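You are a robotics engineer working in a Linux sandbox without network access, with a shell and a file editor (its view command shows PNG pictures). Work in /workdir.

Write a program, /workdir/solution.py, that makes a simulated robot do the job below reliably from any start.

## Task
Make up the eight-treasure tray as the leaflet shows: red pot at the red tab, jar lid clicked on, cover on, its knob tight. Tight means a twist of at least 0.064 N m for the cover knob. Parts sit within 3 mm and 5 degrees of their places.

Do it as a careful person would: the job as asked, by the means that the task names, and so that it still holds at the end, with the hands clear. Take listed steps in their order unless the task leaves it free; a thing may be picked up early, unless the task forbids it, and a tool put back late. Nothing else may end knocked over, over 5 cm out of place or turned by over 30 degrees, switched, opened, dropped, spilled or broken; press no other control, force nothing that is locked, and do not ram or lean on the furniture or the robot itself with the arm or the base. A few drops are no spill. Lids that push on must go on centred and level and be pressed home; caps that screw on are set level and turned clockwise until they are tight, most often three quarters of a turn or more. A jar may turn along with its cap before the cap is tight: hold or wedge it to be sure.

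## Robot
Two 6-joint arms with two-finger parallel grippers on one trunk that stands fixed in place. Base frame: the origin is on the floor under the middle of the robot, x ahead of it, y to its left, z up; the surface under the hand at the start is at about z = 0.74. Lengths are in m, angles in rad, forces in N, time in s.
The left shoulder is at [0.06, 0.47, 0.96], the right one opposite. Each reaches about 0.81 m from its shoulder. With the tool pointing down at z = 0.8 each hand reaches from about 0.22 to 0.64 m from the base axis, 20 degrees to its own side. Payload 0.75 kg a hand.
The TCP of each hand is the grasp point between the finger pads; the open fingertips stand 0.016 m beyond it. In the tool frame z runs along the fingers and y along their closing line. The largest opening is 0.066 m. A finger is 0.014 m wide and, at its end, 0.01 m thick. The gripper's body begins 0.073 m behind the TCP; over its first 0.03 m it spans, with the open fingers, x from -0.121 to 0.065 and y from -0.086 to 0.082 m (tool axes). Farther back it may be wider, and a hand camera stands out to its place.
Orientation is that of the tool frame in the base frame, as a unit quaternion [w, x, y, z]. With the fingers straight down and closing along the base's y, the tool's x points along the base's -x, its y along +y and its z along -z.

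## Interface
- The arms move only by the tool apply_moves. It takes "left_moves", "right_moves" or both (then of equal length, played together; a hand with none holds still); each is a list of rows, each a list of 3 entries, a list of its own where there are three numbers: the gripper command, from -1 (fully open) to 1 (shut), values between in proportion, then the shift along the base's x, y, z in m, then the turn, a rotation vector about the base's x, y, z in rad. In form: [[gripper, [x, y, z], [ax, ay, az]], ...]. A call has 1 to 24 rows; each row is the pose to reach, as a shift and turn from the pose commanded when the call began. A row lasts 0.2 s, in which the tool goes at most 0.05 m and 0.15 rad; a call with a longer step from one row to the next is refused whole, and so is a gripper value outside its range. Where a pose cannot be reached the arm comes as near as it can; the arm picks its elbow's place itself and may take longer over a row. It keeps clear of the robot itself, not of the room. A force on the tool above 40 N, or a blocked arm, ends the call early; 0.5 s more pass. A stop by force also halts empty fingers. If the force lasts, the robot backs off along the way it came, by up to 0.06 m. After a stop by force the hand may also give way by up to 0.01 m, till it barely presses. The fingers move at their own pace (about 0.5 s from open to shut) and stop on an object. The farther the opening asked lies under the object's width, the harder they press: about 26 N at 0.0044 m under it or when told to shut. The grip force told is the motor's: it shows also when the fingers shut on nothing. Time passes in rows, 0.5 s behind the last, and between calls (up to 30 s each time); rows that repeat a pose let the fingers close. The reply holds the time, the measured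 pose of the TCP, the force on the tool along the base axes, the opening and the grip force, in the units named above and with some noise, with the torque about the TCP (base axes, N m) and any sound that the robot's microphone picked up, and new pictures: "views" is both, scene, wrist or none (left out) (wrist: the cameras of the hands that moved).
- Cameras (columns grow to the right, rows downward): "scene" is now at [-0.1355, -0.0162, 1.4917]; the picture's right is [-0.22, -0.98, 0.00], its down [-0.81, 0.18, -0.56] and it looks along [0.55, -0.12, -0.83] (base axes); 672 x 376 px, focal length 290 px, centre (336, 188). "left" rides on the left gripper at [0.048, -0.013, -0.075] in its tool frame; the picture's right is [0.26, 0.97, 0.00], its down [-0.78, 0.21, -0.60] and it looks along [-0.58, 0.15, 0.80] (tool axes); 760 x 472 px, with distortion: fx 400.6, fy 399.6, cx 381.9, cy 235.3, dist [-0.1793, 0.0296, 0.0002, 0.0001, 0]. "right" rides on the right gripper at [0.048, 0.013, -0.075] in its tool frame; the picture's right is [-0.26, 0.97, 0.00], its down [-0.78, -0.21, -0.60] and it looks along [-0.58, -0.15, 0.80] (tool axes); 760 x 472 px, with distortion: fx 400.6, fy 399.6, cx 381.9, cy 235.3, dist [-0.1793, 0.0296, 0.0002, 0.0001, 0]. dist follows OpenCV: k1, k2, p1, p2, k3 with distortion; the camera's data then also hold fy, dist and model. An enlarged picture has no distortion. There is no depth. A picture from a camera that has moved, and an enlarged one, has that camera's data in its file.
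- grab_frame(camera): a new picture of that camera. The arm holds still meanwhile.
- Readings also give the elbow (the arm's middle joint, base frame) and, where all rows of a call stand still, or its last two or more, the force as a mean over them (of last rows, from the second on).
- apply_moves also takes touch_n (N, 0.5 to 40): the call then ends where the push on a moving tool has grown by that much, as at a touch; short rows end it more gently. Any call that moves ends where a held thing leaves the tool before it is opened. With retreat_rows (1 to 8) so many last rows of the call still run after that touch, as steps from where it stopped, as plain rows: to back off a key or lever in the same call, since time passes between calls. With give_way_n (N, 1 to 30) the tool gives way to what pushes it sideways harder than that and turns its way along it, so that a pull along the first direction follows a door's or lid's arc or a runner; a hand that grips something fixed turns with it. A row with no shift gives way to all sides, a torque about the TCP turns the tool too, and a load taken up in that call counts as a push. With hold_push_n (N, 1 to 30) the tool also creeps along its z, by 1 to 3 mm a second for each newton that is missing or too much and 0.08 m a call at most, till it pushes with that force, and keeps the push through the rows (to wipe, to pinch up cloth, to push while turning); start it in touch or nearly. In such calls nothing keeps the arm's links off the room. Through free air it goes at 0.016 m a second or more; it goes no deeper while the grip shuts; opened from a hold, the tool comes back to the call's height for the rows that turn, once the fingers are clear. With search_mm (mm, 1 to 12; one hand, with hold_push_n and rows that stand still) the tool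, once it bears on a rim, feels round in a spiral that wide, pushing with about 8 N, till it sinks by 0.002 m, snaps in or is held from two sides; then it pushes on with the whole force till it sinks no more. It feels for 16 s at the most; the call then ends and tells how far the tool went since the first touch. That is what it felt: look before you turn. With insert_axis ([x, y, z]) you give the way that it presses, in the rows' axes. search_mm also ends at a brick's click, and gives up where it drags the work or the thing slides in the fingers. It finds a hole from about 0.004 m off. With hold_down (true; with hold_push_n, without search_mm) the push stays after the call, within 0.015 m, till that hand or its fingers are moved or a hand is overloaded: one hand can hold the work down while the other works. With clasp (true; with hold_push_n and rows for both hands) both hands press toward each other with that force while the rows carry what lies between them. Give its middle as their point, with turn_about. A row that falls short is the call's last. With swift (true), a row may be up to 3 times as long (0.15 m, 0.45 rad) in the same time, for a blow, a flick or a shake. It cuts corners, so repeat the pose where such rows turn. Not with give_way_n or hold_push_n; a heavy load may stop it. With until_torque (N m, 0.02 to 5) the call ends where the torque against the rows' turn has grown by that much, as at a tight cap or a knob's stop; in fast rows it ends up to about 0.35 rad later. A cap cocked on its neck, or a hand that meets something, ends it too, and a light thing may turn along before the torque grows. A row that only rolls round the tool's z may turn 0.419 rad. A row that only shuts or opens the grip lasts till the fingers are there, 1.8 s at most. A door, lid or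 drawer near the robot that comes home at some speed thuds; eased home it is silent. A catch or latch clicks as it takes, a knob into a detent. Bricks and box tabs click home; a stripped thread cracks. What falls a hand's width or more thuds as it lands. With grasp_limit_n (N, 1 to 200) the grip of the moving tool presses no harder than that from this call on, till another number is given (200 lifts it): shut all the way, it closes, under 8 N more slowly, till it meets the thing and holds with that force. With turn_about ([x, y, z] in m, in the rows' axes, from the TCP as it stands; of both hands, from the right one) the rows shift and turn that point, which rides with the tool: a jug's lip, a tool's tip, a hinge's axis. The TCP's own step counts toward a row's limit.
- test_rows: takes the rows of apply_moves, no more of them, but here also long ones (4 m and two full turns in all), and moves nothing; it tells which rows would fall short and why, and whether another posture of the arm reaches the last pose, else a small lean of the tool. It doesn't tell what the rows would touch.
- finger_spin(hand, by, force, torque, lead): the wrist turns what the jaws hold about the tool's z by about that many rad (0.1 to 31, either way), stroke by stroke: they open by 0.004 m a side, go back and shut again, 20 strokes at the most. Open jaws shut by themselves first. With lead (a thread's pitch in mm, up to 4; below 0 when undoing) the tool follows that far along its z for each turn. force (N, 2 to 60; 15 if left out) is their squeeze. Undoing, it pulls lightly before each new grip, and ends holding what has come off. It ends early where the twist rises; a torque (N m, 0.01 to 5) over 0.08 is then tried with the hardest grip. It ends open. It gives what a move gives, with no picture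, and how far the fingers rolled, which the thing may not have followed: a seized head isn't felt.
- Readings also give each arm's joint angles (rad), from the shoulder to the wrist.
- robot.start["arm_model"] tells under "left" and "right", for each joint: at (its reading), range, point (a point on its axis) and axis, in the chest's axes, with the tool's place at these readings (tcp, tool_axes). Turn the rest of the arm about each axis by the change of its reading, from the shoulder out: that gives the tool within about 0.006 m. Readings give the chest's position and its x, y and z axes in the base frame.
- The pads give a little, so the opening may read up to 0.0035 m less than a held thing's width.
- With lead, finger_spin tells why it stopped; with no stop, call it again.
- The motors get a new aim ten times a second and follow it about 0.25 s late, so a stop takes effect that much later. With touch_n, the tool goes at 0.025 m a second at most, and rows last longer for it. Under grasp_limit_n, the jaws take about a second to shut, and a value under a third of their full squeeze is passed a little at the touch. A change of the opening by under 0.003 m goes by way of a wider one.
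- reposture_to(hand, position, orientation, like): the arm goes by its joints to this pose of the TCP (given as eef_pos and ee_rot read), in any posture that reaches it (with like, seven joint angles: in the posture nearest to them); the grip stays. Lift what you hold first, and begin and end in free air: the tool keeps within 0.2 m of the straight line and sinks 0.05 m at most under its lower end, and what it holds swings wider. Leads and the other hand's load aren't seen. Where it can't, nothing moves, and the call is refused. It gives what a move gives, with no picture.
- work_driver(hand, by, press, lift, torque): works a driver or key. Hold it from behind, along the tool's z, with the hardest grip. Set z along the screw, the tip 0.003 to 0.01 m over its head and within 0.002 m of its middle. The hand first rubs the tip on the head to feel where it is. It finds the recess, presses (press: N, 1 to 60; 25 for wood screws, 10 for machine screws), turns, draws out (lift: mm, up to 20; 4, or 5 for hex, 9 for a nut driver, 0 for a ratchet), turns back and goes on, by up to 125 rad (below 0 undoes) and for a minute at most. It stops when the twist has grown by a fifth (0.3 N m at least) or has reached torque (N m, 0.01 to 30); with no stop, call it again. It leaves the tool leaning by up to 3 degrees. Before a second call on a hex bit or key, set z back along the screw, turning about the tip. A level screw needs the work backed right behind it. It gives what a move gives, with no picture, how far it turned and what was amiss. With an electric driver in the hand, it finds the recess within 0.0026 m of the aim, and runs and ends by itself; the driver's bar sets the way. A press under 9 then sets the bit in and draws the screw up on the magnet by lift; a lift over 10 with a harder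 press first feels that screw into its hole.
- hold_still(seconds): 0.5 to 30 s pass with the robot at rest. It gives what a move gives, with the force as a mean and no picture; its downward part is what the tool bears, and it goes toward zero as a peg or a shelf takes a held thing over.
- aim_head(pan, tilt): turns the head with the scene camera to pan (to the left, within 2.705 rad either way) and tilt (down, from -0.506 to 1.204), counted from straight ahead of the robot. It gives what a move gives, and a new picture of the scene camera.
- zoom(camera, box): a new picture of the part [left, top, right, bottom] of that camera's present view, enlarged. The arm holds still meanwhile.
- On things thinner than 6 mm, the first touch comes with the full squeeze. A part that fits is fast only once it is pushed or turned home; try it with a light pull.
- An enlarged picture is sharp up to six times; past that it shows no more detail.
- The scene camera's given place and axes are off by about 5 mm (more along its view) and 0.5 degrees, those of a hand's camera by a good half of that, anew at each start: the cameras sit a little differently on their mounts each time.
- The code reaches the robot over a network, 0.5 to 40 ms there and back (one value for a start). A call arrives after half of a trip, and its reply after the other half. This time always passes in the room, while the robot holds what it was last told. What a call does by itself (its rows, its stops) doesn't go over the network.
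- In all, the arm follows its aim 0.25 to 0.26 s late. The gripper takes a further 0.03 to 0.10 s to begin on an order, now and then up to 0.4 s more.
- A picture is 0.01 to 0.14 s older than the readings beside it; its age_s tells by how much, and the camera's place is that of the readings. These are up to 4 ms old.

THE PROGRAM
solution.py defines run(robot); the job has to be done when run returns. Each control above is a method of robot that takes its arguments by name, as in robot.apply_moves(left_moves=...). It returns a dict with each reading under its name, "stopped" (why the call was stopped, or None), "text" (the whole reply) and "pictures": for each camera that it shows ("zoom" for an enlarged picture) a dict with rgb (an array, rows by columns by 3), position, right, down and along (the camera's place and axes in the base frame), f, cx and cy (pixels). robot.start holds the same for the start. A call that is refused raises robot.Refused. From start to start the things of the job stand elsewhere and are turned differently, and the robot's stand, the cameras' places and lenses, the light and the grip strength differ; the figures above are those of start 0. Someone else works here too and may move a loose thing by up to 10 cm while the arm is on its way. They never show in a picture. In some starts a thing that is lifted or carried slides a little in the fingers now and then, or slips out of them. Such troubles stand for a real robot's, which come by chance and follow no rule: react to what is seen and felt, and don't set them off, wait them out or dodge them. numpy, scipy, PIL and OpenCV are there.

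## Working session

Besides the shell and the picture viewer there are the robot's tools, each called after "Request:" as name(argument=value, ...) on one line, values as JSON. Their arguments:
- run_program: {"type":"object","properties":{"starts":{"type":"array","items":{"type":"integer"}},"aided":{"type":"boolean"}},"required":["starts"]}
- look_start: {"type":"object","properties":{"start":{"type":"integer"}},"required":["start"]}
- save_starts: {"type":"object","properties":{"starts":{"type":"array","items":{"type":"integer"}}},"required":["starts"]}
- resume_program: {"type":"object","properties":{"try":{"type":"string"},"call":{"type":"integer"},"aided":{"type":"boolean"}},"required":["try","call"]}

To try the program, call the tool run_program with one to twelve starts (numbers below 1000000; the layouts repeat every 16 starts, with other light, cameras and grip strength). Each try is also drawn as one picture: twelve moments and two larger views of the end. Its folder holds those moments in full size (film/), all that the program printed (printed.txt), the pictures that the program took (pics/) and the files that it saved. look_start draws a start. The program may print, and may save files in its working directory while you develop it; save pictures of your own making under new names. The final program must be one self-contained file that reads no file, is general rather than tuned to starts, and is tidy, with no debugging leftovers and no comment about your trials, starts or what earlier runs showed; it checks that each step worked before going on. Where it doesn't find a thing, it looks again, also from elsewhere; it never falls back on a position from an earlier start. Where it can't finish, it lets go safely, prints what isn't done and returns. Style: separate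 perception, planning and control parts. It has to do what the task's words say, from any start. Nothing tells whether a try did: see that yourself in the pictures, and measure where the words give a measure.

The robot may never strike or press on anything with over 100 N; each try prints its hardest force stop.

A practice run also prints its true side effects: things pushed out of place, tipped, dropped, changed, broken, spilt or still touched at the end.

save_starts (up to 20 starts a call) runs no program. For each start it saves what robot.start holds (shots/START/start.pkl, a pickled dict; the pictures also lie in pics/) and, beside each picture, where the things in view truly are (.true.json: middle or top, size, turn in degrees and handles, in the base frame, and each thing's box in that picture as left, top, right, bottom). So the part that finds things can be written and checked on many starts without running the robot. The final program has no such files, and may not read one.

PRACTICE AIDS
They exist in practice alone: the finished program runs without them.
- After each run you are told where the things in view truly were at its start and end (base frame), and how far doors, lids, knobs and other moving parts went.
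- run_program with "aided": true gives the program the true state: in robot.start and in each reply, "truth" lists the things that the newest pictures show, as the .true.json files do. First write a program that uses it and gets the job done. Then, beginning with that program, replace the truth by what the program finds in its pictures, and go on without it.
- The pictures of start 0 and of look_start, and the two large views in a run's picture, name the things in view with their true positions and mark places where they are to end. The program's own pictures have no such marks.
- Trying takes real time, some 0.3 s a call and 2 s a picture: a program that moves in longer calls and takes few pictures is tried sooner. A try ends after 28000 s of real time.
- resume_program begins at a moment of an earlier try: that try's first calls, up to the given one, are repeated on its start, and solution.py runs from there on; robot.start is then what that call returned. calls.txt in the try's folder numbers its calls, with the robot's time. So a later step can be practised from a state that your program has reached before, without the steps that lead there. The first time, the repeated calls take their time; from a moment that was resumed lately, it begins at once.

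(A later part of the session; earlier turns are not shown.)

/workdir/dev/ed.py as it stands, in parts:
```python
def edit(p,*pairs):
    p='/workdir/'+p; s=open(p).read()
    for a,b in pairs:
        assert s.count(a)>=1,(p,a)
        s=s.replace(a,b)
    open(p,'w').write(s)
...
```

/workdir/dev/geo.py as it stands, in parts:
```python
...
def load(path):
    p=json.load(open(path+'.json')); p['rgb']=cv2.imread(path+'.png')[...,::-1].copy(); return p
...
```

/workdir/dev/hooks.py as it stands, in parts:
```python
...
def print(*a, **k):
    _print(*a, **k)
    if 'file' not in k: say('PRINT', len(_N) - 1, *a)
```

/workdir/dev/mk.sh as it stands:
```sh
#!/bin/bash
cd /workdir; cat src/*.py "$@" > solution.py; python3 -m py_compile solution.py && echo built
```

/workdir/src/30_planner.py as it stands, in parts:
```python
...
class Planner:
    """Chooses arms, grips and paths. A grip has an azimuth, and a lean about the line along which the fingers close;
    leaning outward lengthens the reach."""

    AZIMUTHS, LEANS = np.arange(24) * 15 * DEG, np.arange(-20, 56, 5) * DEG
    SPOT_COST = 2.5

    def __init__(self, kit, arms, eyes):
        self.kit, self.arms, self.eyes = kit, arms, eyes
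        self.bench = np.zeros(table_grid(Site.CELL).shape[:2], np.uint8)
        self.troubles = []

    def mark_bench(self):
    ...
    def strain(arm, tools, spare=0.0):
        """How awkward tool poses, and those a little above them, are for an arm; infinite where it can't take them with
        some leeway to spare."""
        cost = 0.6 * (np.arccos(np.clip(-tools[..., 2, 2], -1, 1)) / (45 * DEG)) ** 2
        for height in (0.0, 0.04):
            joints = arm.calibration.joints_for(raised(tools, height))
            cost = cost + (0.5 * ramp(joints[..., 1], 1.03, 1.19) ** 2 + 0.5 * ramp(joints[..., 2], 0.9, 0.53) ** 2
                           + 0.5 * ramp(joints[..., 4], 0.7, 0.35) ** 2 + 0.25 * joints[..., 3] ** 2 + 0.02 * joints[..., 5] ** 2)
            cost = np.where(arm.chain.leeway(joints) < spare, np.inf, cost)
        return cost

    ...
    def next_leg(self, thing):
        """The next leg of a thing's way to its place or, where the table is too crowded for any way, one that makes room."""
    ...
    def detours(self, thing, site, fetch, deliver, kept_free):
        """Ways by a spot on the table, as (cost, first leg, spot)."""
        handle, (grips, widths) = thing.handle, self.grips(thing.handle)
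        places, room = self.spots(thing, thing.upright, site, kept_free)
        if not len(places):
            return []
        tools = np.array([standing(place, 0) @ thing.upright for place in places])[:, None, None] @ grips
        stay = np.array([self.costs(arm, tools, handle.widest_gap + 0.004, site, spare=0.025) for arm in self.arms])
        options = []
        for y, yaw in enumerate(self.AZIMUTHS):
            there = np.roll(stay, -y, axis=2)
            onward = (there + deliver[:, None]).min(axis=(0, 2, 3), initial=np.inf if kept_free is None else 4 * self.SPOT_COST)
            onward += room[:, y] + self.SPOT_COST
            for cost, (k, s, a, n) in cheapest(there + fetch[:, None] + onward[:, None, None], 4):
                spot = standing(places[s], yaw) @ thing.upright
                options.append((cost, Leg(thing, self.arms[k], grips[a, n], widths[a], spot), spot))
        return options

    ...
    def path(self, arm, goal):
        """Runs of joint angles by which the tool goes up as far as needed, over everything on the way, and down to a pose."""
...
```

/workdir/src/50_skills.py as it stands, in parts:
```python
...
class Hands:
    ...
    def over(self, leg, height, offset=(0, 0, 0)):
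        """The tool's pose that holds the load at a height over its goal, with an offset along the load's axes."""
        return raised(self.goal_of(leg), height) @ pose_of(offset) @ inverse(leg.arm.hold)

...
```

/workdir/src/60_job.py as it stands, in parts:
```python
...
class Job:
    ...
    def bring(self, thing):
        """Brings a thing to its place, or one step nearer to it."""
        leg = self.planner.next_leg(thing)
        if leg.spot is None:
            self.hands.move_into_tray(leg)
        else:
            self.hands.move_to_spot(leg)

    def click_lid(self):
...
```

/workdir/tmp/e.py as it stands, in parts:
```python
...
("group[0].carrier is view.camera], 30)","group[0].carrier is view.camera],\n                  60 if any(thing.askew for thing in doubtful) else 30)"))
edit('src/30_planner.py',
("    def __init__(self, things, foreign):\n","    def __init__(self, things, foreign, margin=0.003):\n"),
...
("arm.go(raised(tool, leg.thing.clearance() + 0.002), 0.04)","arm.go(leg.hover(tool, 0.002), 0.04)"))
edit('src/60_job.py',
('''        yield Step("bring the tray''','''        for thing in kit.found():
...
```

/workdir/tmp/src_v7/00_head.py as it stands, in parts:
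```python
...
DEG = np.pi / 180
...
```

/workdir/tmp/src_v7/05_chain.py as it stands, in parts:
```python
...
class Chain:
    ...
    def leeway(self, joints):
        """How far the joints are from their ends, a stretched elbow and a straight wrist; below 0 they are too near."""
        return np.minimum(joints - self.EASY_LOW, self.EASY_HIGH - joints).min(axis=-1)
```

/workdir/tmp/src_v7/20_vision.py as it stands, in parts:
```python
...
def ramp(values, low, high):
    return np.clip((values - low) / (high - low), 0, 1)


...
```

```bash
cd /workdir; sed -n 1,67p src/05_chain.py | grep -v '^$' | head -30; sed -n 56,67p src/05_chain.py; python3 - <<'E'
import pickle
s=pickle.load(open('/workdir/shots/4/start.pkl','rb'))
print([j['range'] for j in s['arm_model']['left']['joints']] if 'joints' in s['arm_model']['left'] else s['arm_model']['left'])
import glob,numpy as np
for d in sorted(glob.glob('/workdir/runs/02[2-8]*')):
    try: M=pickle.load(open(d+'/moves.pkl','rb'))
    except Exception: continue
    q=np.array([m['q1'] for m in M]); a=np.array([m['aim1'] for m in M]); k=q[:,1].argmax()
    if q[k,1]>1.17: print(d[-12:],q[k,1].round(3),a[k,1].round(3),M[k]['path'][-1,1].round(3),M[k]['load'])
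E
```

```text
# ======================================================================================================
# Kinematics
# ======================================================================================================
class Chain:
    """One arm's links. Joints: waist, shoulder, elbow, forearm roll, wrist pitch and wrist roll."""
    UPPER_ARM, ELBOW_SET, FOREARM, HAND = np.hypot(0.3, 0.06), np.arctan2(0.06, 0.3), 0.3, 0.1997
    LONGEST_SPAN = 0.6
    TOOL_AXES = np.array([[0.0, 0, 1], [0, 1, 0], [-1, 0, 0]])
    LOW = np.array([-3.05, -1.81, 0.035, -3.05, 0.0, -3.05])
    HIGH = np.array([3.05, 1.22, 3.10, 3.05, 2.19, 3.05])
    EASY_LOW, EASY_HIGH = LOW + [0.1, 0.03, 0.5, 0.2, 0.35, 0.15], HIGH - [0.1, 0.03, 0.5, 0.2, 0.22, 0.15]
    def __init__(self, side, start):
        self.shoulder = np.add(start["chest position"], start["arm_model"][side]["point"][1])
        self.senses = np.array([1, 1, 1, 1, 1, 1] if side == "right" else [-1, 1, 1, -1, 1, -1])
    def from_reading(self, angles):
        return self.senses * np.delete(angles, 2)
    def as_reading(self, joints):
        return np.insert(self.senses * joints, 2, 0.0)
    def links(self, joints):
        """A point on each joint's axis, the axes, and the tool's pose."""
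        waist = rot_z(joints[0])
        upper = waist @ rot_y(joints[1] + self.ELBOW_SET)
        forearm = waist @ rot_y(joints[1] + joints[2] - np.pi / 2) @ rot_x(joints[3])
        hand = forearm @ rot_y(joints[4]) @ rot_x(joints[5])
        elbow = self.shoulder + self.UPPER_ARM * upper[:, 2]
        wrist = elbow + self.FOREARM * forearm[:, 0]
        return (np.array([self.shoulder, self.shoulder, elbow, wrist, wrist, wrist]),
                np.array([UP, waist[:, 1], waist[:, 1], forearm[:, 0], forearm[:, 1], hand[:, 0]]),
                pose_of(wrist + self.HAND * hand[:, 0], hand @ self.TOOL_AXES))
    def pose(self, joints):
        forearm = np.stack([cw * cp, sw * cp, -sp, -sw, cw, 0 * cw, cw * sp, sw * sp, cp], axis=-1)
        hand = forearm.reshape(*waist.shape, 3, 3) @ poses[..., :3, :3] @ self.TOOL_AXES.T
        elbow = pitch - shoulder + np.pi / 2 - 15 * beyond
        return np.stack([waist, shoulder, elbow, np.arctan2(hand[..., 1, 0], -hand[..., 2, 0]),
                         np.arccos(np.clip(hand[..., 0, 0], -1, 1)), np.arctan2(hand[..., 0, 1], hand[..., 0, 2])], axis=-1)

    def within_reach(self, joints):
        return np.clip(joints, self.LOW + [0, 0, 0.43, 0, 0.2, 0], self.HIGH)

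    def leeway(self, joints):
        """How far the joints are from their ends, a stretched elbow and a straight wrist; below 0 they are too near."""
        return np.minimum(joints - self.EASY_LOW, self.EASY_HIGH - joints).min(axis=-1)
{'at': [0.73548, 0.23824, 0.0, 1.39557, 0.00175, 1.52856, 0.7299], 'range': [[-3.05433, 3.05433], [-1.81514, 1.22173], [0.0, 0.0], [0.03491, 3.10669], [-3.05433, 3.05433], [-1.8326, 2.19911], [-3.05433, 3.05433]], 'point': [[0.06, 0.47, -0.048], [0.06, 0.47, 0.0], [0.06, 0.47, 0.0], [0.1554, 0.3837, 0.2775], [0.3034, 0.2498, 0.2649], [0.3774, 0.1828, 0.2586], [0.3757, 0.1841, 0.1539]], 'axis': [[0.0, 0.0, -1.0], [0.6709, 0.7415, 0.0], [0.0, 0.0, 0.0], [0.6709, 0.7415, 0.0], [-0.74, 0.6696, 0.0629], [0.6709, 0.7416, -0.0017], [0.0165, -0.0127, 0.9998]], 'slides': [False, False, False, False, False, False, False], 'tcp': [0.3742, 0.1853, 0.0589], 'tool_axes': [[-0.9999, 0.0045, 0.0157], [0.0047, 0.9999, 0.0126], [-0.0157, 0.0127, -0.9998]]}
/023_start51 1.172 1.171 1.188 None
/023_start55 1.189 1.165 1.191 None
/023_start57 1.175 1.166 1.182 orange pot
/025_start72 1.202 1.185 1.212 None
/027_start65 1.212 1.19 1.215 None
/027_start88 1.214 1.187 1.213 None
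028_start100 1.188 1.179 1.196 None
/028_start56 1.207 1.186 1.212 None
/028_start71 1.188 1.176 1.194 None
```

```bash
cd /workdir; export OMP_NUM_THREADS=1 OPENBLAS_NUM_THREADS=1; python3 - <<'E'
import sys; sys.path.insert(0,'dev'); from ed import *
edit('src/05_chain.py',("HIGH - [0.1, 0.03, 0.5, 0.2, 0.22, 0.15]","HIGH - [0.1, 0.015, 0.5, 0.2, 0.22, 0.15]"))
edit('src/30_planner.py',("np.arange(-20, 56, 5) * DEG","np.r_[-20:40:5, 40:53:2.5] * DEG"),
('''            cost = np.where(arm.chain.leeway(joints) < spare, np.inf, cost)''','''            leeway = arm.chain.leeway(joints)
            cost = np.where(leeway < spare, np.inf, cost + 2 * ramp(leeway, 0.02, 0))'''),("site, spare=0.025)","site, spare=0.035)"))
edit('src/60_job.py',('''        leg = self.planner.next_leg(thing)
''','''        try:
            leg = self.planner.next_leg(thing)
        except Trouble:
            self.tray_settled = None
            raise
'''),('''        """Brings a thing to its place, or one step nearer to it."""''','''        """Brings a thing to its place, or one step nearer to it. If there is no way, the tray's place is thought over."""'''))
E
cat dev/sim.py; (python3 dev/sim.py 0 16 > tmp/sim_a.txt 2>&1 &) ; timeout 500 python3 dev/sim.py 100 101 | cut -c1-400
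```

```text
"""ideal execution of the whole job, to find dead ends of the planner: sim.py seed0 seed1"""
exec(open('/workdir/dev/p1.py').read().split("if __name__")[0])
class Fake:
    working=None
    def __init__(s,job,rng,log): s.j,s.rng,s.log=job,rng,log; s.n=0; s.when=rng.integers(0,14)
    def meddle(s,leg):
        s.n+=1
        if s.n-1!=s.when or leg.thing is s.j.kit.tray: return
        kit,pl,t=s.j.kit,s.j.planner,leg.thing; site=pl.site_without(t)
        for _ in range(200):
            a=s.rng.uniform(0,6.3); P=turned(shifted(t.pose,s.rng.uniform(.03,.1)*np.array([np.cos(a),np.sin(a),0])),s.rng.normal()*.3)
            pts=spread_over(carry(P,t.shape.hull.corners)); c=site.cells(pts[:,0],pts[:,1])
            if (site.roomy[c]<0).all() and (pl.bench[c]>0).all() and not site.taken[c].any(): t.pose=P; raise Changed(f'{t.name} moved to {P[:2,3].round(3)}')
    def move_to_spot(s,leg):
        s.meddle(leg); s.log.append(leg.thing.name[:3]+':'+desc(leg,0)); leg.thing.pose=turned(shifted(leg.spot,[*s.rng.normal(size=2)*.001,0]),s.rng.normal()*.03)
    def move_into_tray(s,leg):
        s.meddle(leg); s.log.append(leg.thing.name[:3]+':'+desc(leg,0)); leg.thing.pose=turned(s.j.kit.place_of(leg.thing),leg.turn); leg.thing.placed=True
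    def drag_tray(s,leg): s.log.append('drag %s'%(leg.spot-leg.thing.pose)[:2,3].round(3)); s.j.kit.put(leg.thing,shifted(leg.spot,[*s.rng.normal(size=2)*.0015,0]))
    def press_lid(s,leg): s.j.link.sounds.append('snap')
    def screw_on(s,leg,swing): s.log.append('screw %s %.0f'%(desc(leg,0),swing/DEG))
    def park(s): pass
    def get_clear(s): pass
for seed in range(int(sys.argv[1]),int(sys.argv[2])):
    rng=np.random.default_rng(seed); s=seed%16; kit,arms,pl=setup(s); t0=time.time(); log=[]
    if s==7: kit.knob.pose=standing([.666,-.411],0)
    E=rng.normal(size=2)*[.009,.006]
    for t in kit.things: t.pose=shifted(t.pose,[*E,0])
    pl.eyes.foreign=cv2.warpAffine(pl.eyes.foreign,np.array([[1,0,E[1]/.004],[0,1,E[0]/.004]]),pl.eyes.foreign.shape[::-1],flags=cv2.INTER_NEAREST); pl.bench[:]=0; pl.mark_bench()
    for a in arms: a.calibration.state[:12]=rng.normal(size=12)*Calibration.SPREAD[:12]*.7; a.calibration.state[6:8]+=E*.5
    job=Job.__new__(Job); job.link=types.SimpleNamespace(sounds=[]); job.kit,job.arms,job.planner=kit,arms,pl; job.eyes=pl.eyes; pl.eyes.survey=lambda:None; pl.eyes.unsure=set()
    job.hands=Fake(job,rng,log); job.tray_shifted,job.tray_settled=np.zeros(3),None; job.ready=True; job.failures=collections.Counter(); job.knob_tight=False; job.MOST_TRIES=5
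    print=lambda *a,**k: log.append('['+' '.join(map(str,a))+']')
    job.work(); del print
    print('FAIL' if job.steps_left() else 'ok',seed,'L%d'%s,(E*1e3).round(),'legs',job.hands.n,' '.join(log),'%.0fs'%(time.time()-t0),flush=True)
ok 100 L4 [-10.   2.] legs 20 blu:L>0.39,0.06:-0/24 drag [-0.04  0.02] see:R>0.43,-0.11:-0/56 see:L35/56 jar:R>0.40,-0.11:5/57 jar:L30/57 red:R>0.44,-0.02:5/12 red:L15/24 tea:R30/12 ora:L>0.42,0.41:-0/24 ora:L45/24 pur:L40/12 yel:R>0.42,-0.11:35/12 yel:L45/12 blu:L25/24 pin:R>0.40,-0.03:-0/24 pin:L10/24 gre:L-0/24 cov:L20/4 cov:R>0.37,-0.08:45/29 cov:L20/29 screw L25/29 75 8s
```

```bash
cd /workdir; export OMP_NUM_THREADS=1 OPENBLAS_NUM_THREADS=1; for s in 20 36 52 68 84 116 132 148 164 180; do python3 dev/sim.py $s $((s+1)) | awk '{printf "%s %s %s ", $1,$2,$3; for(i=4;i<=NF;i++) if ($i=="legs") printf "legs %s ", $(i+1); else if ($i=="drag") printf "drag %s%s%s ", $(i+1),$(i+2),$(i+3); print $NF}'; done; sleep 30; awk '{printf "%s %s ", $1,$3; for(i=4;i<=NF;i++) if ($i=="legs") printf "legs %s; ", $(i+1)}' tmp/sim_a.txt; dev/mk.sh dev/hooks.py
```

```text
ok 20 L4 legs 20 drag [-0.040.02]see:R>0.40,0.05:15/56 7s
ok 36 L4 legs 20 drag [-0.040.02]see:R>0.41,0.04:15/56 8s
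ok 52 L4 legs 19 drag [-0.040.02]see:R>0.43,-0.11:-0/56 8s
ok 68 L4 legs 23 drag [-0.040.02]see:R>0.43,-0.11:-0/56 9s
ok 84 L4 legs 20 drag [-0.040.02]see:R>0.43,-0.11:-0/56 8s
ok 116 L4 legs 20 drag [-0.040.02]see:R>0.43,-0.11:-0/56 8s
ok 132 L4 legs 19 drag [-0.040.01]see:R>0.40,-0.14:-0/56 7s
ok 148 L4 legs 20 drag [-0.040.02]see:R>0.40,0.06:15/56 9s
ok 164 L4 legs 20 drag [-0.040.02]see:R>0.46,-0.11:-0/56 9s
ok 180 L4 legs 21 drag [-0.040.02]see:R>0.40,-0.14:-0/56 9s
ok L0 legs 16; ok L1 legs 15; ok L2 legs 15; ok L3 legs 16; ok L4 legs 20; ok L5 legs 15; ok L6 legs 13; ok L7 legs 15; ok L8 legs 15; ok L9 legs 14; ok L10 legs 13; ok L11 legs 13; ok L12 legs 14; ok L13 legs 16; ok L14 legs 14; ok L15 legs 15; built
```

Request:
run_program(starts=[116,119,121,113,117,125], aided=false)

```text
start 116: the program ran to its end; ended at 1323 s after 927 calls; force stops 0; side effects: none; picture: runs/029_start116/film.png
truly, at the start (base frame, m): lacquer tray middle [0.605, 0.075, 0.755], turned -90.0 degrees; red snack pot middle [0.395, -0.039, 0.765], turned 25.0 degrees; teal snack pot middle [0.558, -0.129, 0.765], turned -73.0 degrees; orange snack pot middle [0.42, 0.423, 0.765], turned -171.0 degrees; purple snack pot middle [0.419, 0.195, 0.765], turned -94.0 degrees; yellow snack pot middle [0.681, -0.153, 0.765], turned -71.0 degrees; blue snack pot middle [0.424, 0.078, 0.765], turned -99.0 degrees; pink snack pot middle [0.393, -0.232, 0.765], turned 21.0 degrees; green snack pot middle [0.429, 0.304, 0.765], turned -92.0 degrees; seed jar middle [0.498, -0.238, 0.763], turned -157.0 degrees; tray cover middle [0.613, 0.336, 0.767], turned -91.0 degrees; jar lid middle [0.615, -0.275, 0.746], turned -89.0 degrees; cover knob middle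 [0.708, -0.261, 0.753], turned 36.0 degrees; toothpick pot middle [0.426, -0.83, 0.769], turned -90.0 degrees; yellow sample cone middle [0.437, -0.985, 0.806], turned -90.0 degrees; cone shelf middle [0.431, -0.47, 0.757], turned -90.0 degrees
truly, at the end (base frame, m): lacquer tray middle [0.568, 0.092, 0.755], turned -90.0 degrees; red snack pot middle [0.507, 0.092, 0.771], turned -90.0 degrees; teal snack pot middle [0.527, 0.042, 0.771], turned -44.0 degrees; orange snack pot middle [0.577, 0.022, 0.771], turned 0.0 degrees; purple snack pot middle [0.627, 0.042, 0.771], turned 46.0 degrees; yellow snack pot middle [0.648, 0.092, 0.771], turned 90.0 degrees; blue snack pot middle [0.626, 0.142, 0.771], turned 135.0 degrees; pink snack pot middle [0.576, 0.163, 0.771], turned -180.0 degrees; green snack pot middle [0.527, 0.141, 0.771], turned -135.0 degrees; seed jar middle [0.577, 0.092, 0.769], turned -114.0 degrees; tray cover middle [0.577, 0.092, 0.789], turned -91.0 degrees; jar lid middle [0.577, 0.092, 0.793], turned 155.0 degrees; cover knob middle [0.577, 0.092, 0.82], turned 21.0 degrees; cone shelf middle [0.431, -0.47, 0.757], turned -90.0 degrees; shelf rest middle [0.431, -0.47, 0.747], turned -90.0 degrees; express label middle [0.537, 0.68, 0.815], turned -90.0 degrees
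truly, parts that move: gift box right inner wall turns from 90 (shut) to 0 (open) degrees: 0 at the start, 0 to 0 on the way, 0 at the end; gift box right wall top turns from 90 (shut) to 0 (open) degrees: 0 at the start, 0 to 0 on the way, 0 at the end
The tray is made up and its knob is tight.

start 119: the program ran to its end; ended at 4308 s after 1284 calls; force stops 0; side effects: none; picture: runs/029_start119/film.png
truly, at the start (base frame, m): lacquer tray middle [0.555, 0.025, 0.755], turned -90.0 degrees; red snack pot middle [0.365, -0.081, 0.765], turned -89.0 degrees; teal snack pot middle [0.495, -0.159, 0.765], turned -4.0 degrees; orange snack pot middle [0.335, 0.416, 0.765], turned 81.0 degrees; purple snack pot middle [0.38, 0.146, 0.765], turned -92.0 degrees; yellow snack pot middle [0.621, -0.191, 0.765], turned 127.0 degrees; blue snack pot middle [0.361, 0.034, 0.765], turned -91.0 degrees; pink snack pot middle [0.388, -0.191, 0.765], turned -91.0 degrees; green snack pot middle [0.365, 0.266, 0.765], turned -84.0 degrees; seed jar middle [0.405, -0.285, 0.763], turned -15.0 degrees; tray cover middle [0.555, 0.283, 0.767], turned -90.0 degrees; jar lid middle [0.525, -0.3, 0.746], turned -173.0 degrees; cover knob middle [0.666, -0.411, 0.753], turned -140.0 degrees; cone shelf middle [0.381, -0.52, 0.757], turned -90.0 degrees; label rail middle [0.478, -0.52, 0.771], turned -90.0 degrees; shelf rest middle [0.381, -0.52, 0.747], turned -90.0 degrees
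truly, at the end (base frame, m): lacquer tray middle [0.53, 0.06, 0.755], turned -90.0 degrees; red snack pot middle [0.469, 0.061, 0.771], turned -91.0 degrees; teal snack pot middle [0.489, 0.011, 0.771], turned -45.0 degrees; orange snack pot middle [0.538, -0.01, 0.771], turned 0.0 degrees; purple snack pot middle [0.589, 0.01, 0.771], turned 44.0 degrees; yellow snack pot middle [0.61, 0.059, 0.771], turned 89.0 degrees; blue snack pot middle [0.589, 0.109, 0.771], turned 135.0 degrees; pink snack pot middle [0.54, 0.131, 0.771], turned 180.0 degrees; green snack pot middle [0.489, 0.11, 0.771], turned -136.0 degrees; seed jar middle [0.539, 0.061, 0.769], turned -148.0 degrees; tray cover middle [0.538, 0.06, 0.789], turned -136.0 degrees; jar lid middle [0.539, 0.061, 0.792], turned -109.0 degrees; cover knob middle [0.666, -0.411, 0.753], turned -140.0 degrees; cone shelf middle [0.381, -0.52, 0.757], turned -90.0 degrees; express label middle [0.487, 0.63, 0.815], turned -90.0 degrees; shelf rest middle [0.381, -0.52, 0.747], turned -90.0 degrees
truly, parts that move: gift box right inner wall turns from 90 (shut) to 0 (open) degrees: 0 at the start, 0 to 0 on the way, 0 at the end; gift box right wall top turns from 90 (shut) to 0 (open) degrees: 0 at the start, 0 to 0 on the way, 0 at the end
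Planning anew: the seed jar has been moved.
Could not put the cover in its place: the left arm was stopped: stopped in row 1 (left hand): the held thing left the tool; the commanded pose is now the measured one.
Could not put the cover in its place: the left arm was stopped: stopped in row 12 (left hand): the held thing left the tool; the commanded pose is now the measured one.
Could not find the cover: it is nowhere to be seen.
Could not find the cover: it is nowhere to be seen.
Could not find the cover: it is nowhere to be seen.
Could not find the cover: it is nowhere to be seen.
Could not find the cover: it is nowhere to be seen.
Could not find the cover: it is nowhere to be seen.
Could not find the cover: it is nowhere to be seen.
Could not find the cover: it is nowhere to be seen.
Could not find the cover: it is nowhere to be seen.
Could not find the cover: it is nowhere to be seen.
Not done: find the cover; put the cover in its place; put the cover knob in its place; tighten the cover knob.

start 121: the program ran to its end; ended at 1118 s after 744 calls; force stops 0; side effects: none; picture: runs/029_start121/film.png
truly, at the start (base frame, m): lacquer tray middle [0.555, 0.025, 0.755], turned -90.0 degrees; red snack pot middle [0.376, -0.078, 0.765], turned -90.0 degrees; teal snack pot middle [0.489, -0.181, 0.765], turned -78.0 degrees; orange snack pot middle [0.332, 0.38, 0.765], turned 66.0 degrees; purple snack pot middle [0.369, 0.15, 0.765], turned -81.0 degrees; yellow snack pot middle [0.614, -0.163, 0.765], turned 66.0 degrees; blue snack pot middle [0.349, 0.031, 0.765], turned 96.0 degrees; pink snack pot middle [0.38, -0.179, 0.765], turned -89.0 degrees; green snack pot middle [0.37, 0.265, 0.765], turned -95.0 degrees; seed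 jar middle [0.355, -0.282, 0.763], turned -93.0 degrees; tray cover middle [0.556, 0.299, 0.767], turned -91.0 degrees; jar lid middle [0.598, -0.318, 0.746], turned -102.0 degrees; cover knob middle [0.718, -0.311, 0.753], turned -165.0 degrees; cone shelf middle [0.381, -0.52, 0.757], turned -90.0 degrees; label rail middle [0.478, -0.52, 0.771], turned -90.0 degrees; side board middle [0.52, -0.52, 0.795], turned -90.0 degrees
truly, at the end (base frame, m): lacquer tray middle [0.523, 0.058, 0.755], turned -91.0 degrees; red snack pot middle [0.462, 0.059, 0.771], turned -91.0 degrees; teal snack pot middle [0.481, 0.009, 0.771], turned -46.0 degrees; orange snack pot middle [0.53, -0.013, 0.771], turned -1.0 degrees; purple snack pot middle [0.581, 0.006, 0.771], turned 44.0 degrees; yellow snack pot middle [0.602, 0.056, 0.771], turned 89.0 degrees; blue snack pot middle [0.582, 0.107, 0.771], turned 134.0 degrees; pink snack pot middle [0.533, 0.128, 0.771], turned 179.0 degrees; green snack pot middle [0.483, 0.108, 0.771], turned -136.0 degrees; seed jar middle [0.532, 0.058, 0.769], turned 134.0 degrees; tray cover middle [0.532, 0.057, 0.789], turned -92.0 degrees; jar lid middle [0.532, 0.058, 0.792], turned 2.0 degrees; cover knob middle [0.532, 0.057, 0.82], turned -106.0 degrees; cone shelf middle [0.381, -0.52, 0.757], turned -90.0 degrees; express label middle [0.487, 0.63, 0.815], turned -90.0 degrees; shelf rest middle [0.381, -0.52, 0.747], turned -90.0 degrees
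truly, parts that move: gift box right inner wall turns from 90 (shut) to 0 (open) degrees: 0 at the start, 0 to 0 on the way, 0 at the end; gift box right wall top turns from 90 (shut) to 0 (open) degrees: 0 at the start, 0 to 0 on the way, 0 at the end
The tray is made up and its knob is tight.

start 113: the program ran to its end; ended at 1397 s after 1025 calls; force stops 0; side effects: none; picture: runs/029_start113/film.png
truly, at the start (base frame, m): lacquer tray middle [0.505, -0.025, 0.755], turned -90.0 degrees; red snack pot middle [0.315, -0.142, 0.765], turned -88.0 degrees; teal snack pot middle [0.448, -0.221, 0.765], turned 95.0 degrees; orange snack pot middle [0.325, 0.36, 0.765], turned 142.0 degrees; purple snack pot middle [0.324, 0.092, 0.765], turned -91.0 degrees; yellow snack pot middle [0.579, -0.244, 0.765], turned -73.0 degrees; blue snack pot middle [0.326, -0.016, 0.765], turned -96.0 degrees; pink snack pot middle [0.339, -0.274, 0.765], turned -91.0 degrees; green snack pot middle [0.321, 0.208, 0.765], turned -128.0 degrees; seed jar middle [0.378, -0.383, 0.763], turned 175.0 degrees; tray cover middle [0.521, 0.25, 0.767], turned -90.0 degrees; jar lid middle [0.495, -0.384, 0.746], turned 139.0 degrees; cover knob middle [0.704, -0.298, 0.753], turned -77.0 degrees
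truly, at the end (base frame, m): lacquer tray middle [0.5, -0.031, 0.755], turned -92.0 degrees; red snack pot middle [0.439, -0.029, 0.771], turned -92.0 degrees; teal snack pot middle [0.457, -0.079, 0.771], turned -47.0 degrees; orange snack pot middle [0.506, -0.101, 0.771], turned -2.0 degrees; purple snack pot middle [0.557, -0.082, 0.771], turned 43.0 degrees; yellow snack pot middle [0.58, -0.034, 0.771], turned 88.0 degrees; blue snack pot middle [0.56, 0.017, 0.771], turned 133.0 degrees; pink snack pot middle [0.511, 0.039, 0.771], turned 178.0 degrees; green snack pot middle [0.461, 0.02, 0.771], turned -137.0 degrees; seed jar middle [0.51, -0.03, 0.769], turned 39.0 degrees; tray cover middle [0.509, -0.031, 0.789], turned -48.0 degrees; jar lid middle [0.51, -0.03, 0.793], turned -70.0 degrees; cover knob middle [0.509, -0.031, 0.82], turned -51.0 degrees; express label middle [0.437, 0.58, 0.815], turned -90.0 degrees; cone shelf middle [0.331, -0.57, 0.757], turned -90.0 degrees; shelf rest middle [0.331, -0.57, 0.747], turned -90.0 degrees
truly, parts that move: gift box right inner wall turns from 90 (shut) to 0 (open) degrees: 0 at the start, 0 to 0 on the way, 0 at the end; gift box right wall top turns from 90 (shut) to 0 (open) degrees: 0 at the start, 0 to 0 on the way, 0 at the end
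The tray is made up and its knob is tight.

start 117: the program ran to its end; ended at 1488 s after 1110 calls; force stops 0; side effects: none; picture: runs/029_start117/film.png
truly, at the start (base frame, m): lacquer tray middle [0.505, -0.025, 0.755], turned -90.0 degrees; red snack pot middle [0.33, -0.128, 0.765], turned -87.0 degrees; teal snack pot middle [0.472, -0.253, 0.765], turned -75.0 degrees; orange snack pot middle [0.328, 0.322, 0.765], turned 170.0 degrees; purple snack pot middle [0.306, 0.089, 0.765], turned -171.0 degrees; yellow snack pot middle [0.665, -0.276, 0.765], turned 179.0 degrees; blue snack pot middle [0.324, -0.017, 0.765], turned -85.0 degrees; pink snack pot middle [0.356, -0.278, 0.765], turned -82.0 degrees; green snack pot middle [0.313, 0.215, 0.765], turned -84.0 degrees; seed jar middle [0.383, -0.382, 0.763], turned 14.0 degrees; tray cover middle [0.521, 0.25, 0.767], turned -90.0 degrees; jar lid middle [0.567, -0.223, 0.746], turned 97.0 degrees; cover knob middle [0.627, -0.374, 0.753], turned -72.0 degrees; side board middle [0.47, -0.57, 0.795], turned -90.0 degrees; label rail middle [0.428, -0.57, 0.771], turned -90.0 degrees; side board middle [0.512, -0.57, 0.795], turned -90.0 degrees
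truly, at the end (base frame, m): lacquer tray middle [0.487, -0.058, 0.755], turned -91.0 degrees; red snack pot middle [0.425, -0.058, 0.771], turned -91.0 degrees; teal snack pot middle [0.445, -0.107, 0.771], turned -46.0 degrees; orange snack pot middle [0.494, -0.128, 0.771], turned -2.0 degrees; purple snack pot middle [0.545, -0.109, 0.771], turned 44.0 degrees; yellow snack pot middle [0.566, -0.06, 0.771], turned 89.0 degrees; blue snack pot middle [0.546, -0.009, 0.771], turned 134.0 degrees; pink snack pot middle [0.497, 0.012, 0.771], turned 179.0 degrees; green snack pot middle [0.447, -0.008, 0.771], turned -136.0 degrees; seed jar middle [0.495, -0.058, 0.769], turned -6.0 degrees; tray cover middle [0.495, -0.059, 0.789], turned -2.0 degrees; jar lid middle [0.495, -0.058, 0.792], turned 95.0 degrees; cover knob middle [0.495, -0.059, 0.82], turned 0.0 degrees; express label middle [0.437, 0.58, 0.815], turned -90.0 degrees; cone shelf middle [0.331, -0.57, 0.757], turned -90.0 degrees; shelf rest middle [0.331, -0.57, 0.747], turned -90.0 degrees
truly, parts that move: gift box right inner wall turns from 90 (shut) to 0 (open) degrees: 0 at the start, 0 to 0 on the way, 0 at the end; gift box right wall top turns from 90 (shut) to 0 (open) degrees: 0 at the start, 0 to 0 on the way, 0 at the end
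Could not put the cover knob in its place: the right arm was stopped: stopped in row 3 (right hand): the held thing left the tool; the commanded pose is now the measured one.
The tray is made up and its knob is tight.

start 125: the program ran to its end; ended at 1376 s after 1055 calls; force stops 0; side effects: none; picture: runs/029_start125/film.png
truly, at the start (base frame, m): lacquer tray middle [0.505, -0.025, 0.755], turned -90.0 degrees; red snack pot middle [0.329, -0.134, 0.765], turned -89.0 degrees; teal snack pot middle [0.51, -0.253, 0.765], turned 0.0 degrees; orange snack pot middle [0.284, 0.319, 0.765], turned 160.0 degrees; purple snack pot middle [0.31, 0.092, 0.765], turned -87.0 degrees; yellow snack pot middle [0.72, -0.315, 0.765], turned -123.0 degrees; blue snack pot middle [0.319, -0.023, 0.765], turned -99.0 degrees; pink snack pot middle [0.366, -0.27, 0.765], turned -174.0 degrees; green snack pot middle [0.34, 0.207, 0.765], turned -90.0 degrees; seed jar middle [0.394, -0.364, 0.763], turned -77.0 degrees; tray cover middle [0.521, 0.25, 0.767], turned -90.0 degrees; jar lid middle [0.527, -0.351, 0.746], turned 71.0 degrees; cover knob middle [0.725, -0.406, 0.753], turned 25.0 degrees; leaflet middle [0.748, -0.005, 0.873], turned -90.0 degrees; side board middle [0.47, -0.57, 0.795], turned -90.0 degrees; label rail middle [0.428, -0.57, 0.771], turned -90.0 degrees
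truly, at the end (base frame, m): lacquer tray middle [0.477, -0.06, 0.755], turned -92.0 degrees; red snack pot middle [0.416, -0.057, 0.771], turned -92.0 degrees; teal snack pot middle [0.434, -0.108, 0.771], turned -47.0 degrees; orange snack pot middle [0.484, -0.13, 0.771], turned -2.0 degrees; purple snack pot middle [0.534, -0.111, 0.771], turned 43.0 degrees; yellow snack pot middle [0.557, -0.061, 0.771], turned 88.0 degrees; blue snack pot middle [0.537, -0.012, 0.771], turned 133.0 degrees; pink snack pot middle [0.489, 0.011, 0.771], turned 178.0 degrees; green snack pot middle [0.438, -0.009, 0.771], turned -137.0 degrees; seed jar middle [0.485, -0.059, 0.769], turned -109.0 degrees; tray cover middle [0.486, -0.06, 0.789], turned -48.0 degrees; jar lid middle [0.485, -0.059, 0.792], turned 55.0 degrees; cover knob middle [0.486, -0.06, 0.82], turned 53.0 degrees; express label middle [0.437, 0.58, 0.815], turned -90.0 degrees; cone shelf middle [0.331, -0.57, 0.757], turned -90.0 degrees; shelf rest middle [0.331, -0.57, 0.747], turned -90.0 degrees
truly, parts that move: gift box right inner wall turns from 90 (shut) to 0 (open) degrees: 0 at the start, 0 to 0 on the way, 0 at the end; gift box right wall top turns from 90 (shut) to 0 (open) degrees: 0 at the start, 0 to 0 on the way, 0 at the end
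The tray is made up and its knob is tight.
```

```bash
cd /workdir; grep -n "PRINT" runs/029_start119/dev.txt | head -3 | cut -c1-60; awk '/reach cover /{p=1} p' runs/029_start119/dev.txt | cut -c1-190 | grep -v "settle" | head -42; for s in 113 116 117 121 125; do echo $s $(grep "^\[" runs/029_start$s/dev.txt | grep "run_down\|tighten\|reach cover knob" | cut -d' ' -f1,2 | tr '\n' ' ') hops $(grep -c "hop h" runs/029_start$s/dev.txt) twists $(grep -c "twist" runs/029_start$s/dev.txt) strokes $(grep -c "stroke:" runs/029_start$s/dev.txt) $(grep "^strokes" runs/029_start$s/dev.txt); done
```

```text
97:PRINT 125 Planning anew: the seed jar has been moved.
361:PRINT 525 Could not put the cover in its place: the left
377:PRINT 546 Could not put the cover in its place: the left
[71] reach cover left lean -0 [542. 308.   0.] [0. 0. 0.]
  look026 t=148 left corr [0.2 0.1 1.7] [0.2 0.  0.1] sd [1.2 0.9 0.1] tra:40/56 cov:276/297  0.2s
  glance [] 0.2s
  look027 t=151 left corr [-0.2 -0.4 -0.2] [ 0.  0. -0.] sd [1.3 0.8 0.1] tra:16/25 cov:248/260  0.2s
  look028 t=154 left corr [ 0.1 -0.1  0.1] [-0. -0. -0.] sd [1.6 0.9 0.9] tra:15/15 cov:130/148  0.3s
    take done gap 4.9 F [-1.7, 1.4, 6.0] 
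      cover est [546.8 278.1  -0.1] [-0.1  0.1 -0.8] true None
  look029 t=159 left corr [ 0.3  0.5 -0.2] [ 0.1 -0.   0.1] sd [1.5 1.1 1.4] tra:13/16 cov:137/150  0.3s
  glance [] 0.2s
[97] let_go 
  look030 t=174 left corr [-0.1 -0.4  0.5] [-0.1  0.1  0. ] sd [1.2 0.8 0.1] tra:33/46 cov:275/297  0.2s
    let_go done gap 19.8 F [5.1, -2.0, -0.6] rel [ 0.3 -0.4 -0. ] [-0.  -0.   0.1]
      cover est [542.3 307.6  -0. ] [-0.  -0.   0.1] true None
[101] take 
[101] reach tray left lean -5 [530.3  56.6  -0. ] [  0.    0.  179.7]
  look031 t=177 left corr [ 1.6  0.  -1. ] [ 0.  -0.3  0.1] sd [0.8 0.6 0.2] tra:114/136 pur:177/177 gre:71/85 cov:183/201  0.3s
  glance [] 0.2s
  look032 t=180 left corr [ 0.2 -0.2  0.2] [-0.   0.1  0.1] sd [0.7 0.6 0.2] tra:77/88 pur:94/108 gre:21/22 cov:103/130  0.3s
  look033 t=185 left corr [ 0.3 -0.5  0.7] [-0.1 -0.   0. ] sd [0.8 0.7 0.5] tra:49/57 pur:60/63 cov:19/19  0.2s
    take done gap 8.9 F [-1.6, 1.0, 1.1] 
      tray est [556.4  19.9   0.7] [  0.2  -0.1 180. ] true None
[115] let_go 
  look034 t=196 left corr [-0.4  0.4 -0.7] [ 0.3 -0.1 -0.2] sd [0.7 0.6 0.2] tra:130/159 pur:94/95 gre:138/148 cov:141/141  0.3s
    let_go done gap 24.8 F [0.7, -0.5, -2.3] rel [1.2 0.4 0. ] [-0.  -0.  -0.1]
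      tray est [529.2  56.2   0. ] [  0.    0.  179.5] true None
[119] take 
[119] reach seed jar right lean 40 
  look035 t=209 right corr [-0.6  0.  -2.6] [ 0.8 -0.3 -0.4] sd [0.9 0.8 0.4] tra:31/35 red:39/43 tea:111/115 pur:27/41 blu:42/47 pin:118/135 AMISS ['seed jar'] 0.5s
  glance ['seed jar'] 0.2s
      seed jar est [ 335.2 -316.6    0. ] [0.  0.  0.2] true None
PRINT 125 Planning anew: the seed jar has been moved.
[125] take 
[125] reach seed jar right lean 40 
  look036 t=211 right corr [0.4 0.3 0.5] [-0.3 -0.1 -0.1] sd [1.  0.8 0.4] red:56/60 pin:133/175 jar:113/160  0.2s
  glance [] 0.1s
  look037 t=213 right corr [ 0.8 -0.4  0.3] [-0.  -0.  -0.1] sd [1.1 0.9 0.4] pin:82/93 jar:106/130  0.2s
  look038 t=218 right corr [-0.5  0.5 -0.2] [-0.   0.1 -0.1] sd [1.2 0.9 0.4] pin:41/47 jar:104/134  0.2s
    take done gap 54.8 F [3.0, 1.5, -0.6] 
      seed jar est [ 334.6 -316.7   -0.4] [-0.2 -0.  -0.6] true None
  look039 t=230 right corr [ 0.1 -0.1  0.8] [ 0.  -0.3  0.3] sd [0.5 0.5 0.2] tra:436/454 red:18/18 tea:49/49 pur:44/44 blu:16/16 cov:449/455 jar:90/153 AMISS ['yellow pot'] 1.1s
  glance [] 0.6s
[143] lower_in 
113 [478] reach [528] reach [539] run_down [679] tighten hops 6 twists 50 strokes 28 strokes right swing 90
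116 [592] reach [625] reach [657] reach [667] run_down [876] tighten hops 1 twists 5 strokes 34 strokes left swing 75
117 [470] reach [493] reach [519] reach [527] run_down [656] tighten hops 1 twists 67 strokes 29 strokes right swing 90
121 [444] reach [489] reach [500] run_down [691] tighten hops 5 twists 5 strokes 34 strokes left swing 75
125 [462] reach [494] reach [502] run_down [623] tighten hops 1 twists 63 strokes 28 strokes right swing 90
```

```bash
cd /workdir; for s in 117 113 121; do awk '/run_down/{p=1} p' runs/029_start$s/dev.txt | awk '/stroke:/{printf "|%s ", $3} /twist/{printf "%s ", $2} /tighten/{printf " TIGHTEN "}'; echo; echo; done; sed -n '352,392p' runs/029_start119/dev.txt | cut -c1-190 | grep -v settle
```

```text
|1.4 |1.6 |1.5 |1.8 |2.1 |2.3 |2.5 |2.8 |3.0 |3.3 |3.5 |3.8 |4.0 |4.1 |4.5 |4.7 |5.0 |5.3 |5.5 |5.7  TIGHTEN 0.041 0.056 0.021 |5.8 -0.045 -0.037 -0.043 -0.003 -0.054 -0.053 -0.088 -0.070 -0.085 -0.038 |5.9 0.009 0.062 -0.062 -0.039 -0.054 -0.045 -0.083 -0.082 -0.087 -0.086 |6.1 0.036 -0.019 -0.013 0.014 -0.024 0.018 -0.075 -0.082 -0.050 0.015 |6.3 0.022 -0.046 -0.014 -0.035 -0.036 -0.054 -0.007 -0.122 -0.104 -0.122 |6.3 -0.059 -0.028 -0.112 -0.139 -0.084 -0.093 -0.108 -0.086 -0.114 -0.104 |6.6 -0.041 -0.032 -0.040 -0.062 -0.051 -0.122 -0.101 -0.081 -0.043 -0.032 |6.7 0.109 0.213 |7.0 0.119 0.172 |6.8 

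|0.9 |1.2 |1.4 |1.7 |1.9 |2.2 |2.4 |2.7 |2.9 |3.1 |3.3 |3.6 |3.9 |4.2 |4.4 |4.7 |4.9 |5.2 |5.3 |5.6 |5.8  TIGHTEN 0.025 0.033 0.016 |5.9 -0.013 0.018 -0.003 0.007 0.015 -0.002 -0.013 -0.119 -0.009 -0.047 |6.0 -0.019 -0.082 -0.088 -0.057 0.028 0.003 -0.081 -0.131 -0.092 -0.018 |6.3 -0.078 -0.068 -0.125 -0.109 -0.090 0.004 -0.134 -0.139 -0.057 -0.146 |6.5 0.019 -0.035 0.018 0.010 -0.033 0.018 -0.107 -0.101 -0.132 -0.006 |6.6 -0.074 -0.084 -0.089 -0.119 0.005 0.248 |6.8 0.208 |6.6 

|-0.3 |0.0 |0.1 |0.4 |0.4 |0.8 |0.9 |1.2 |1.2 |1.7 |1.7 |2.1 |2.2 |2.5 |2.6 |2.9 |2.9 |3.4 |3.3 |3.8 |3.8 |4.3 |4.2 |4.7 |4.7 |5.0 |4.9 |5.5 |5.8 |5.7 |5.8  TIGHTEN 0.019 0.023 0.023 |5.7 0.191 |5.9 0.251 |5.8 

  look107 t=700 left corr [0.7 0.4 1.4] [ 0.  -0.2 -0. ] sd [1.1 0.9 0.1] tra:43/54 pin:23/24 gre:61/72 cov:314/329  0.4s
  glance [] 0.4s
  look108 t=702 left corr [-0.5 -0.  -0.2] [-0.1  0.1 -0. ] sd [1.1 0.8 0.1] tra:26/36 pin:12/21 gre:16/21 cov:251/270  0.5s
  look109 t=706 left corr [ 0.1 -0.5 -0.2] [ 0.  -0.1 -0. ] sd [1.2 0.9 0.7] tra:24/26 pin:14/15 cov:147/165  0.4s
    take done gap 5.2 F [-0.7, 0.1, 3.6] 
      cover est [542.3 306.5  -0.3] [-0.  -0.1 -0.1] true None
  call 525 apply_moves stopped in row 1 (left hand): the held thing left the tool; the commanded pose is now the measured one ['stopped in row 1 (left hand): the held thing left the tool; th
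PRINT 525 Could not put the cover in its place: the left arm was stopped: stopped in row 1 (left hand): the held thing left the tool; the commanded pose is now the measured one.
[525] get_clear 
  find 4 ['cover 0.90 [542.1 308.2   0. ] [0.  0.  0.2]'] 0.2s
[533] survey 2.6s
      cover est [543.5 308.6  -0. ] [0.  0.  0.3] true None
[533] take 
[533] reach cover left lean 20 
  look110 t=722 left corr [0.2 0.6 0.1] [ 0.  -0.1  0.1] sd [1.1 0.8 0.1] tra:65/66 blu:73/84 pin:55/56 cov:324/325  0.4s
  glance [] 0.3s
  look111 t=725 left corr [0.5 0.3 0.1] [-0.1  0.   0.3] sd [1.1 0.8 0.1] tra:23/31 cov:260/267  0.3s
  look112 t=729 left corr [ 0.1 -0.   0.1] [-0. -0.  0.] sd [1.2 0.8 0.9] tra:11/18 cov:140/163  0.3s
    take done gap 4.8 F [3.3, -1.2, -0.8] 
      cover est [543.5 309.    0.4] [-0.  -0.   0.7] true None
  call 546 apply_moves stopped in row 12 (left hand): the held thing left the tool; the commanded pose is now the measured one ['stopped in row 12 (left hand): the held thing left the tool; 
PRINT 546 Could not put the cover in its place: the left arm was stopped: stopped in row 12 (left hand): the held thing left the tool; the commanded pose is now the measured one.
[546] get_clear 
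  find 4 ['cover 0.50 False'] 17.1s
[554] survey 19.7s
      cover est None true None
    glare 0.06
  look113 t=768 left corr [ 0.4 -0.2 -1.6] [-0.  -0.1 -0.4] sd [0.8 0.8 0.4] tra:52/153 red:111/158 tea:115/117 ora:57/57 pur:61/62 yel:91/92 pin:35/35 gre:90/98 kno:87/89  0.6s
  find 1 ['cover 0.50 False'] 13.8s
  look114 t=783 left corr [ 0.4 -0.1 -0.2] [ 0.1 -0.1 -0.1] sd [0.8 0.8 0.4] tra:26/110 red:119/134 tea:150/152 ora:131/132 yel:13/15 blu:92/98 pin:62/65 gre:82/82  0.6s
  find 1 ['cover 0.50 False'] 8.8s
  look115 t=801 right corr [ 0.  -0.3 -1.1] [-0.1 -0.   0. ] sd [0.9 0.9 0.6] tra:59/80 red:84/86 tea:136/156 ora:60/77 blu:55/59 pin:148/150 gre:103/111  0.5s
  find 1 ['cover 0.50 False'] 9.9s
  look116 t=821 left corr [-0.2  0.1  0.2] [-0.   0.   0.1] sd [0.9 1.1 1.2] tra:36/46 red:29/36 yel:34/38 blu:136/144 pin:136/137 gre:83/133  0.5s
  find 1 ['cover 0.50 False'] 13.6s
  look117 t=844 right corr [0.  0.3 0.5] [0. 0. 0.] sd [1.  1.1 1.2] tra:43/67 tea:13/14 ora:40/43 pur:45/46  0.4s
  find 1 ['cover 0.50 False'] 9.1s
```

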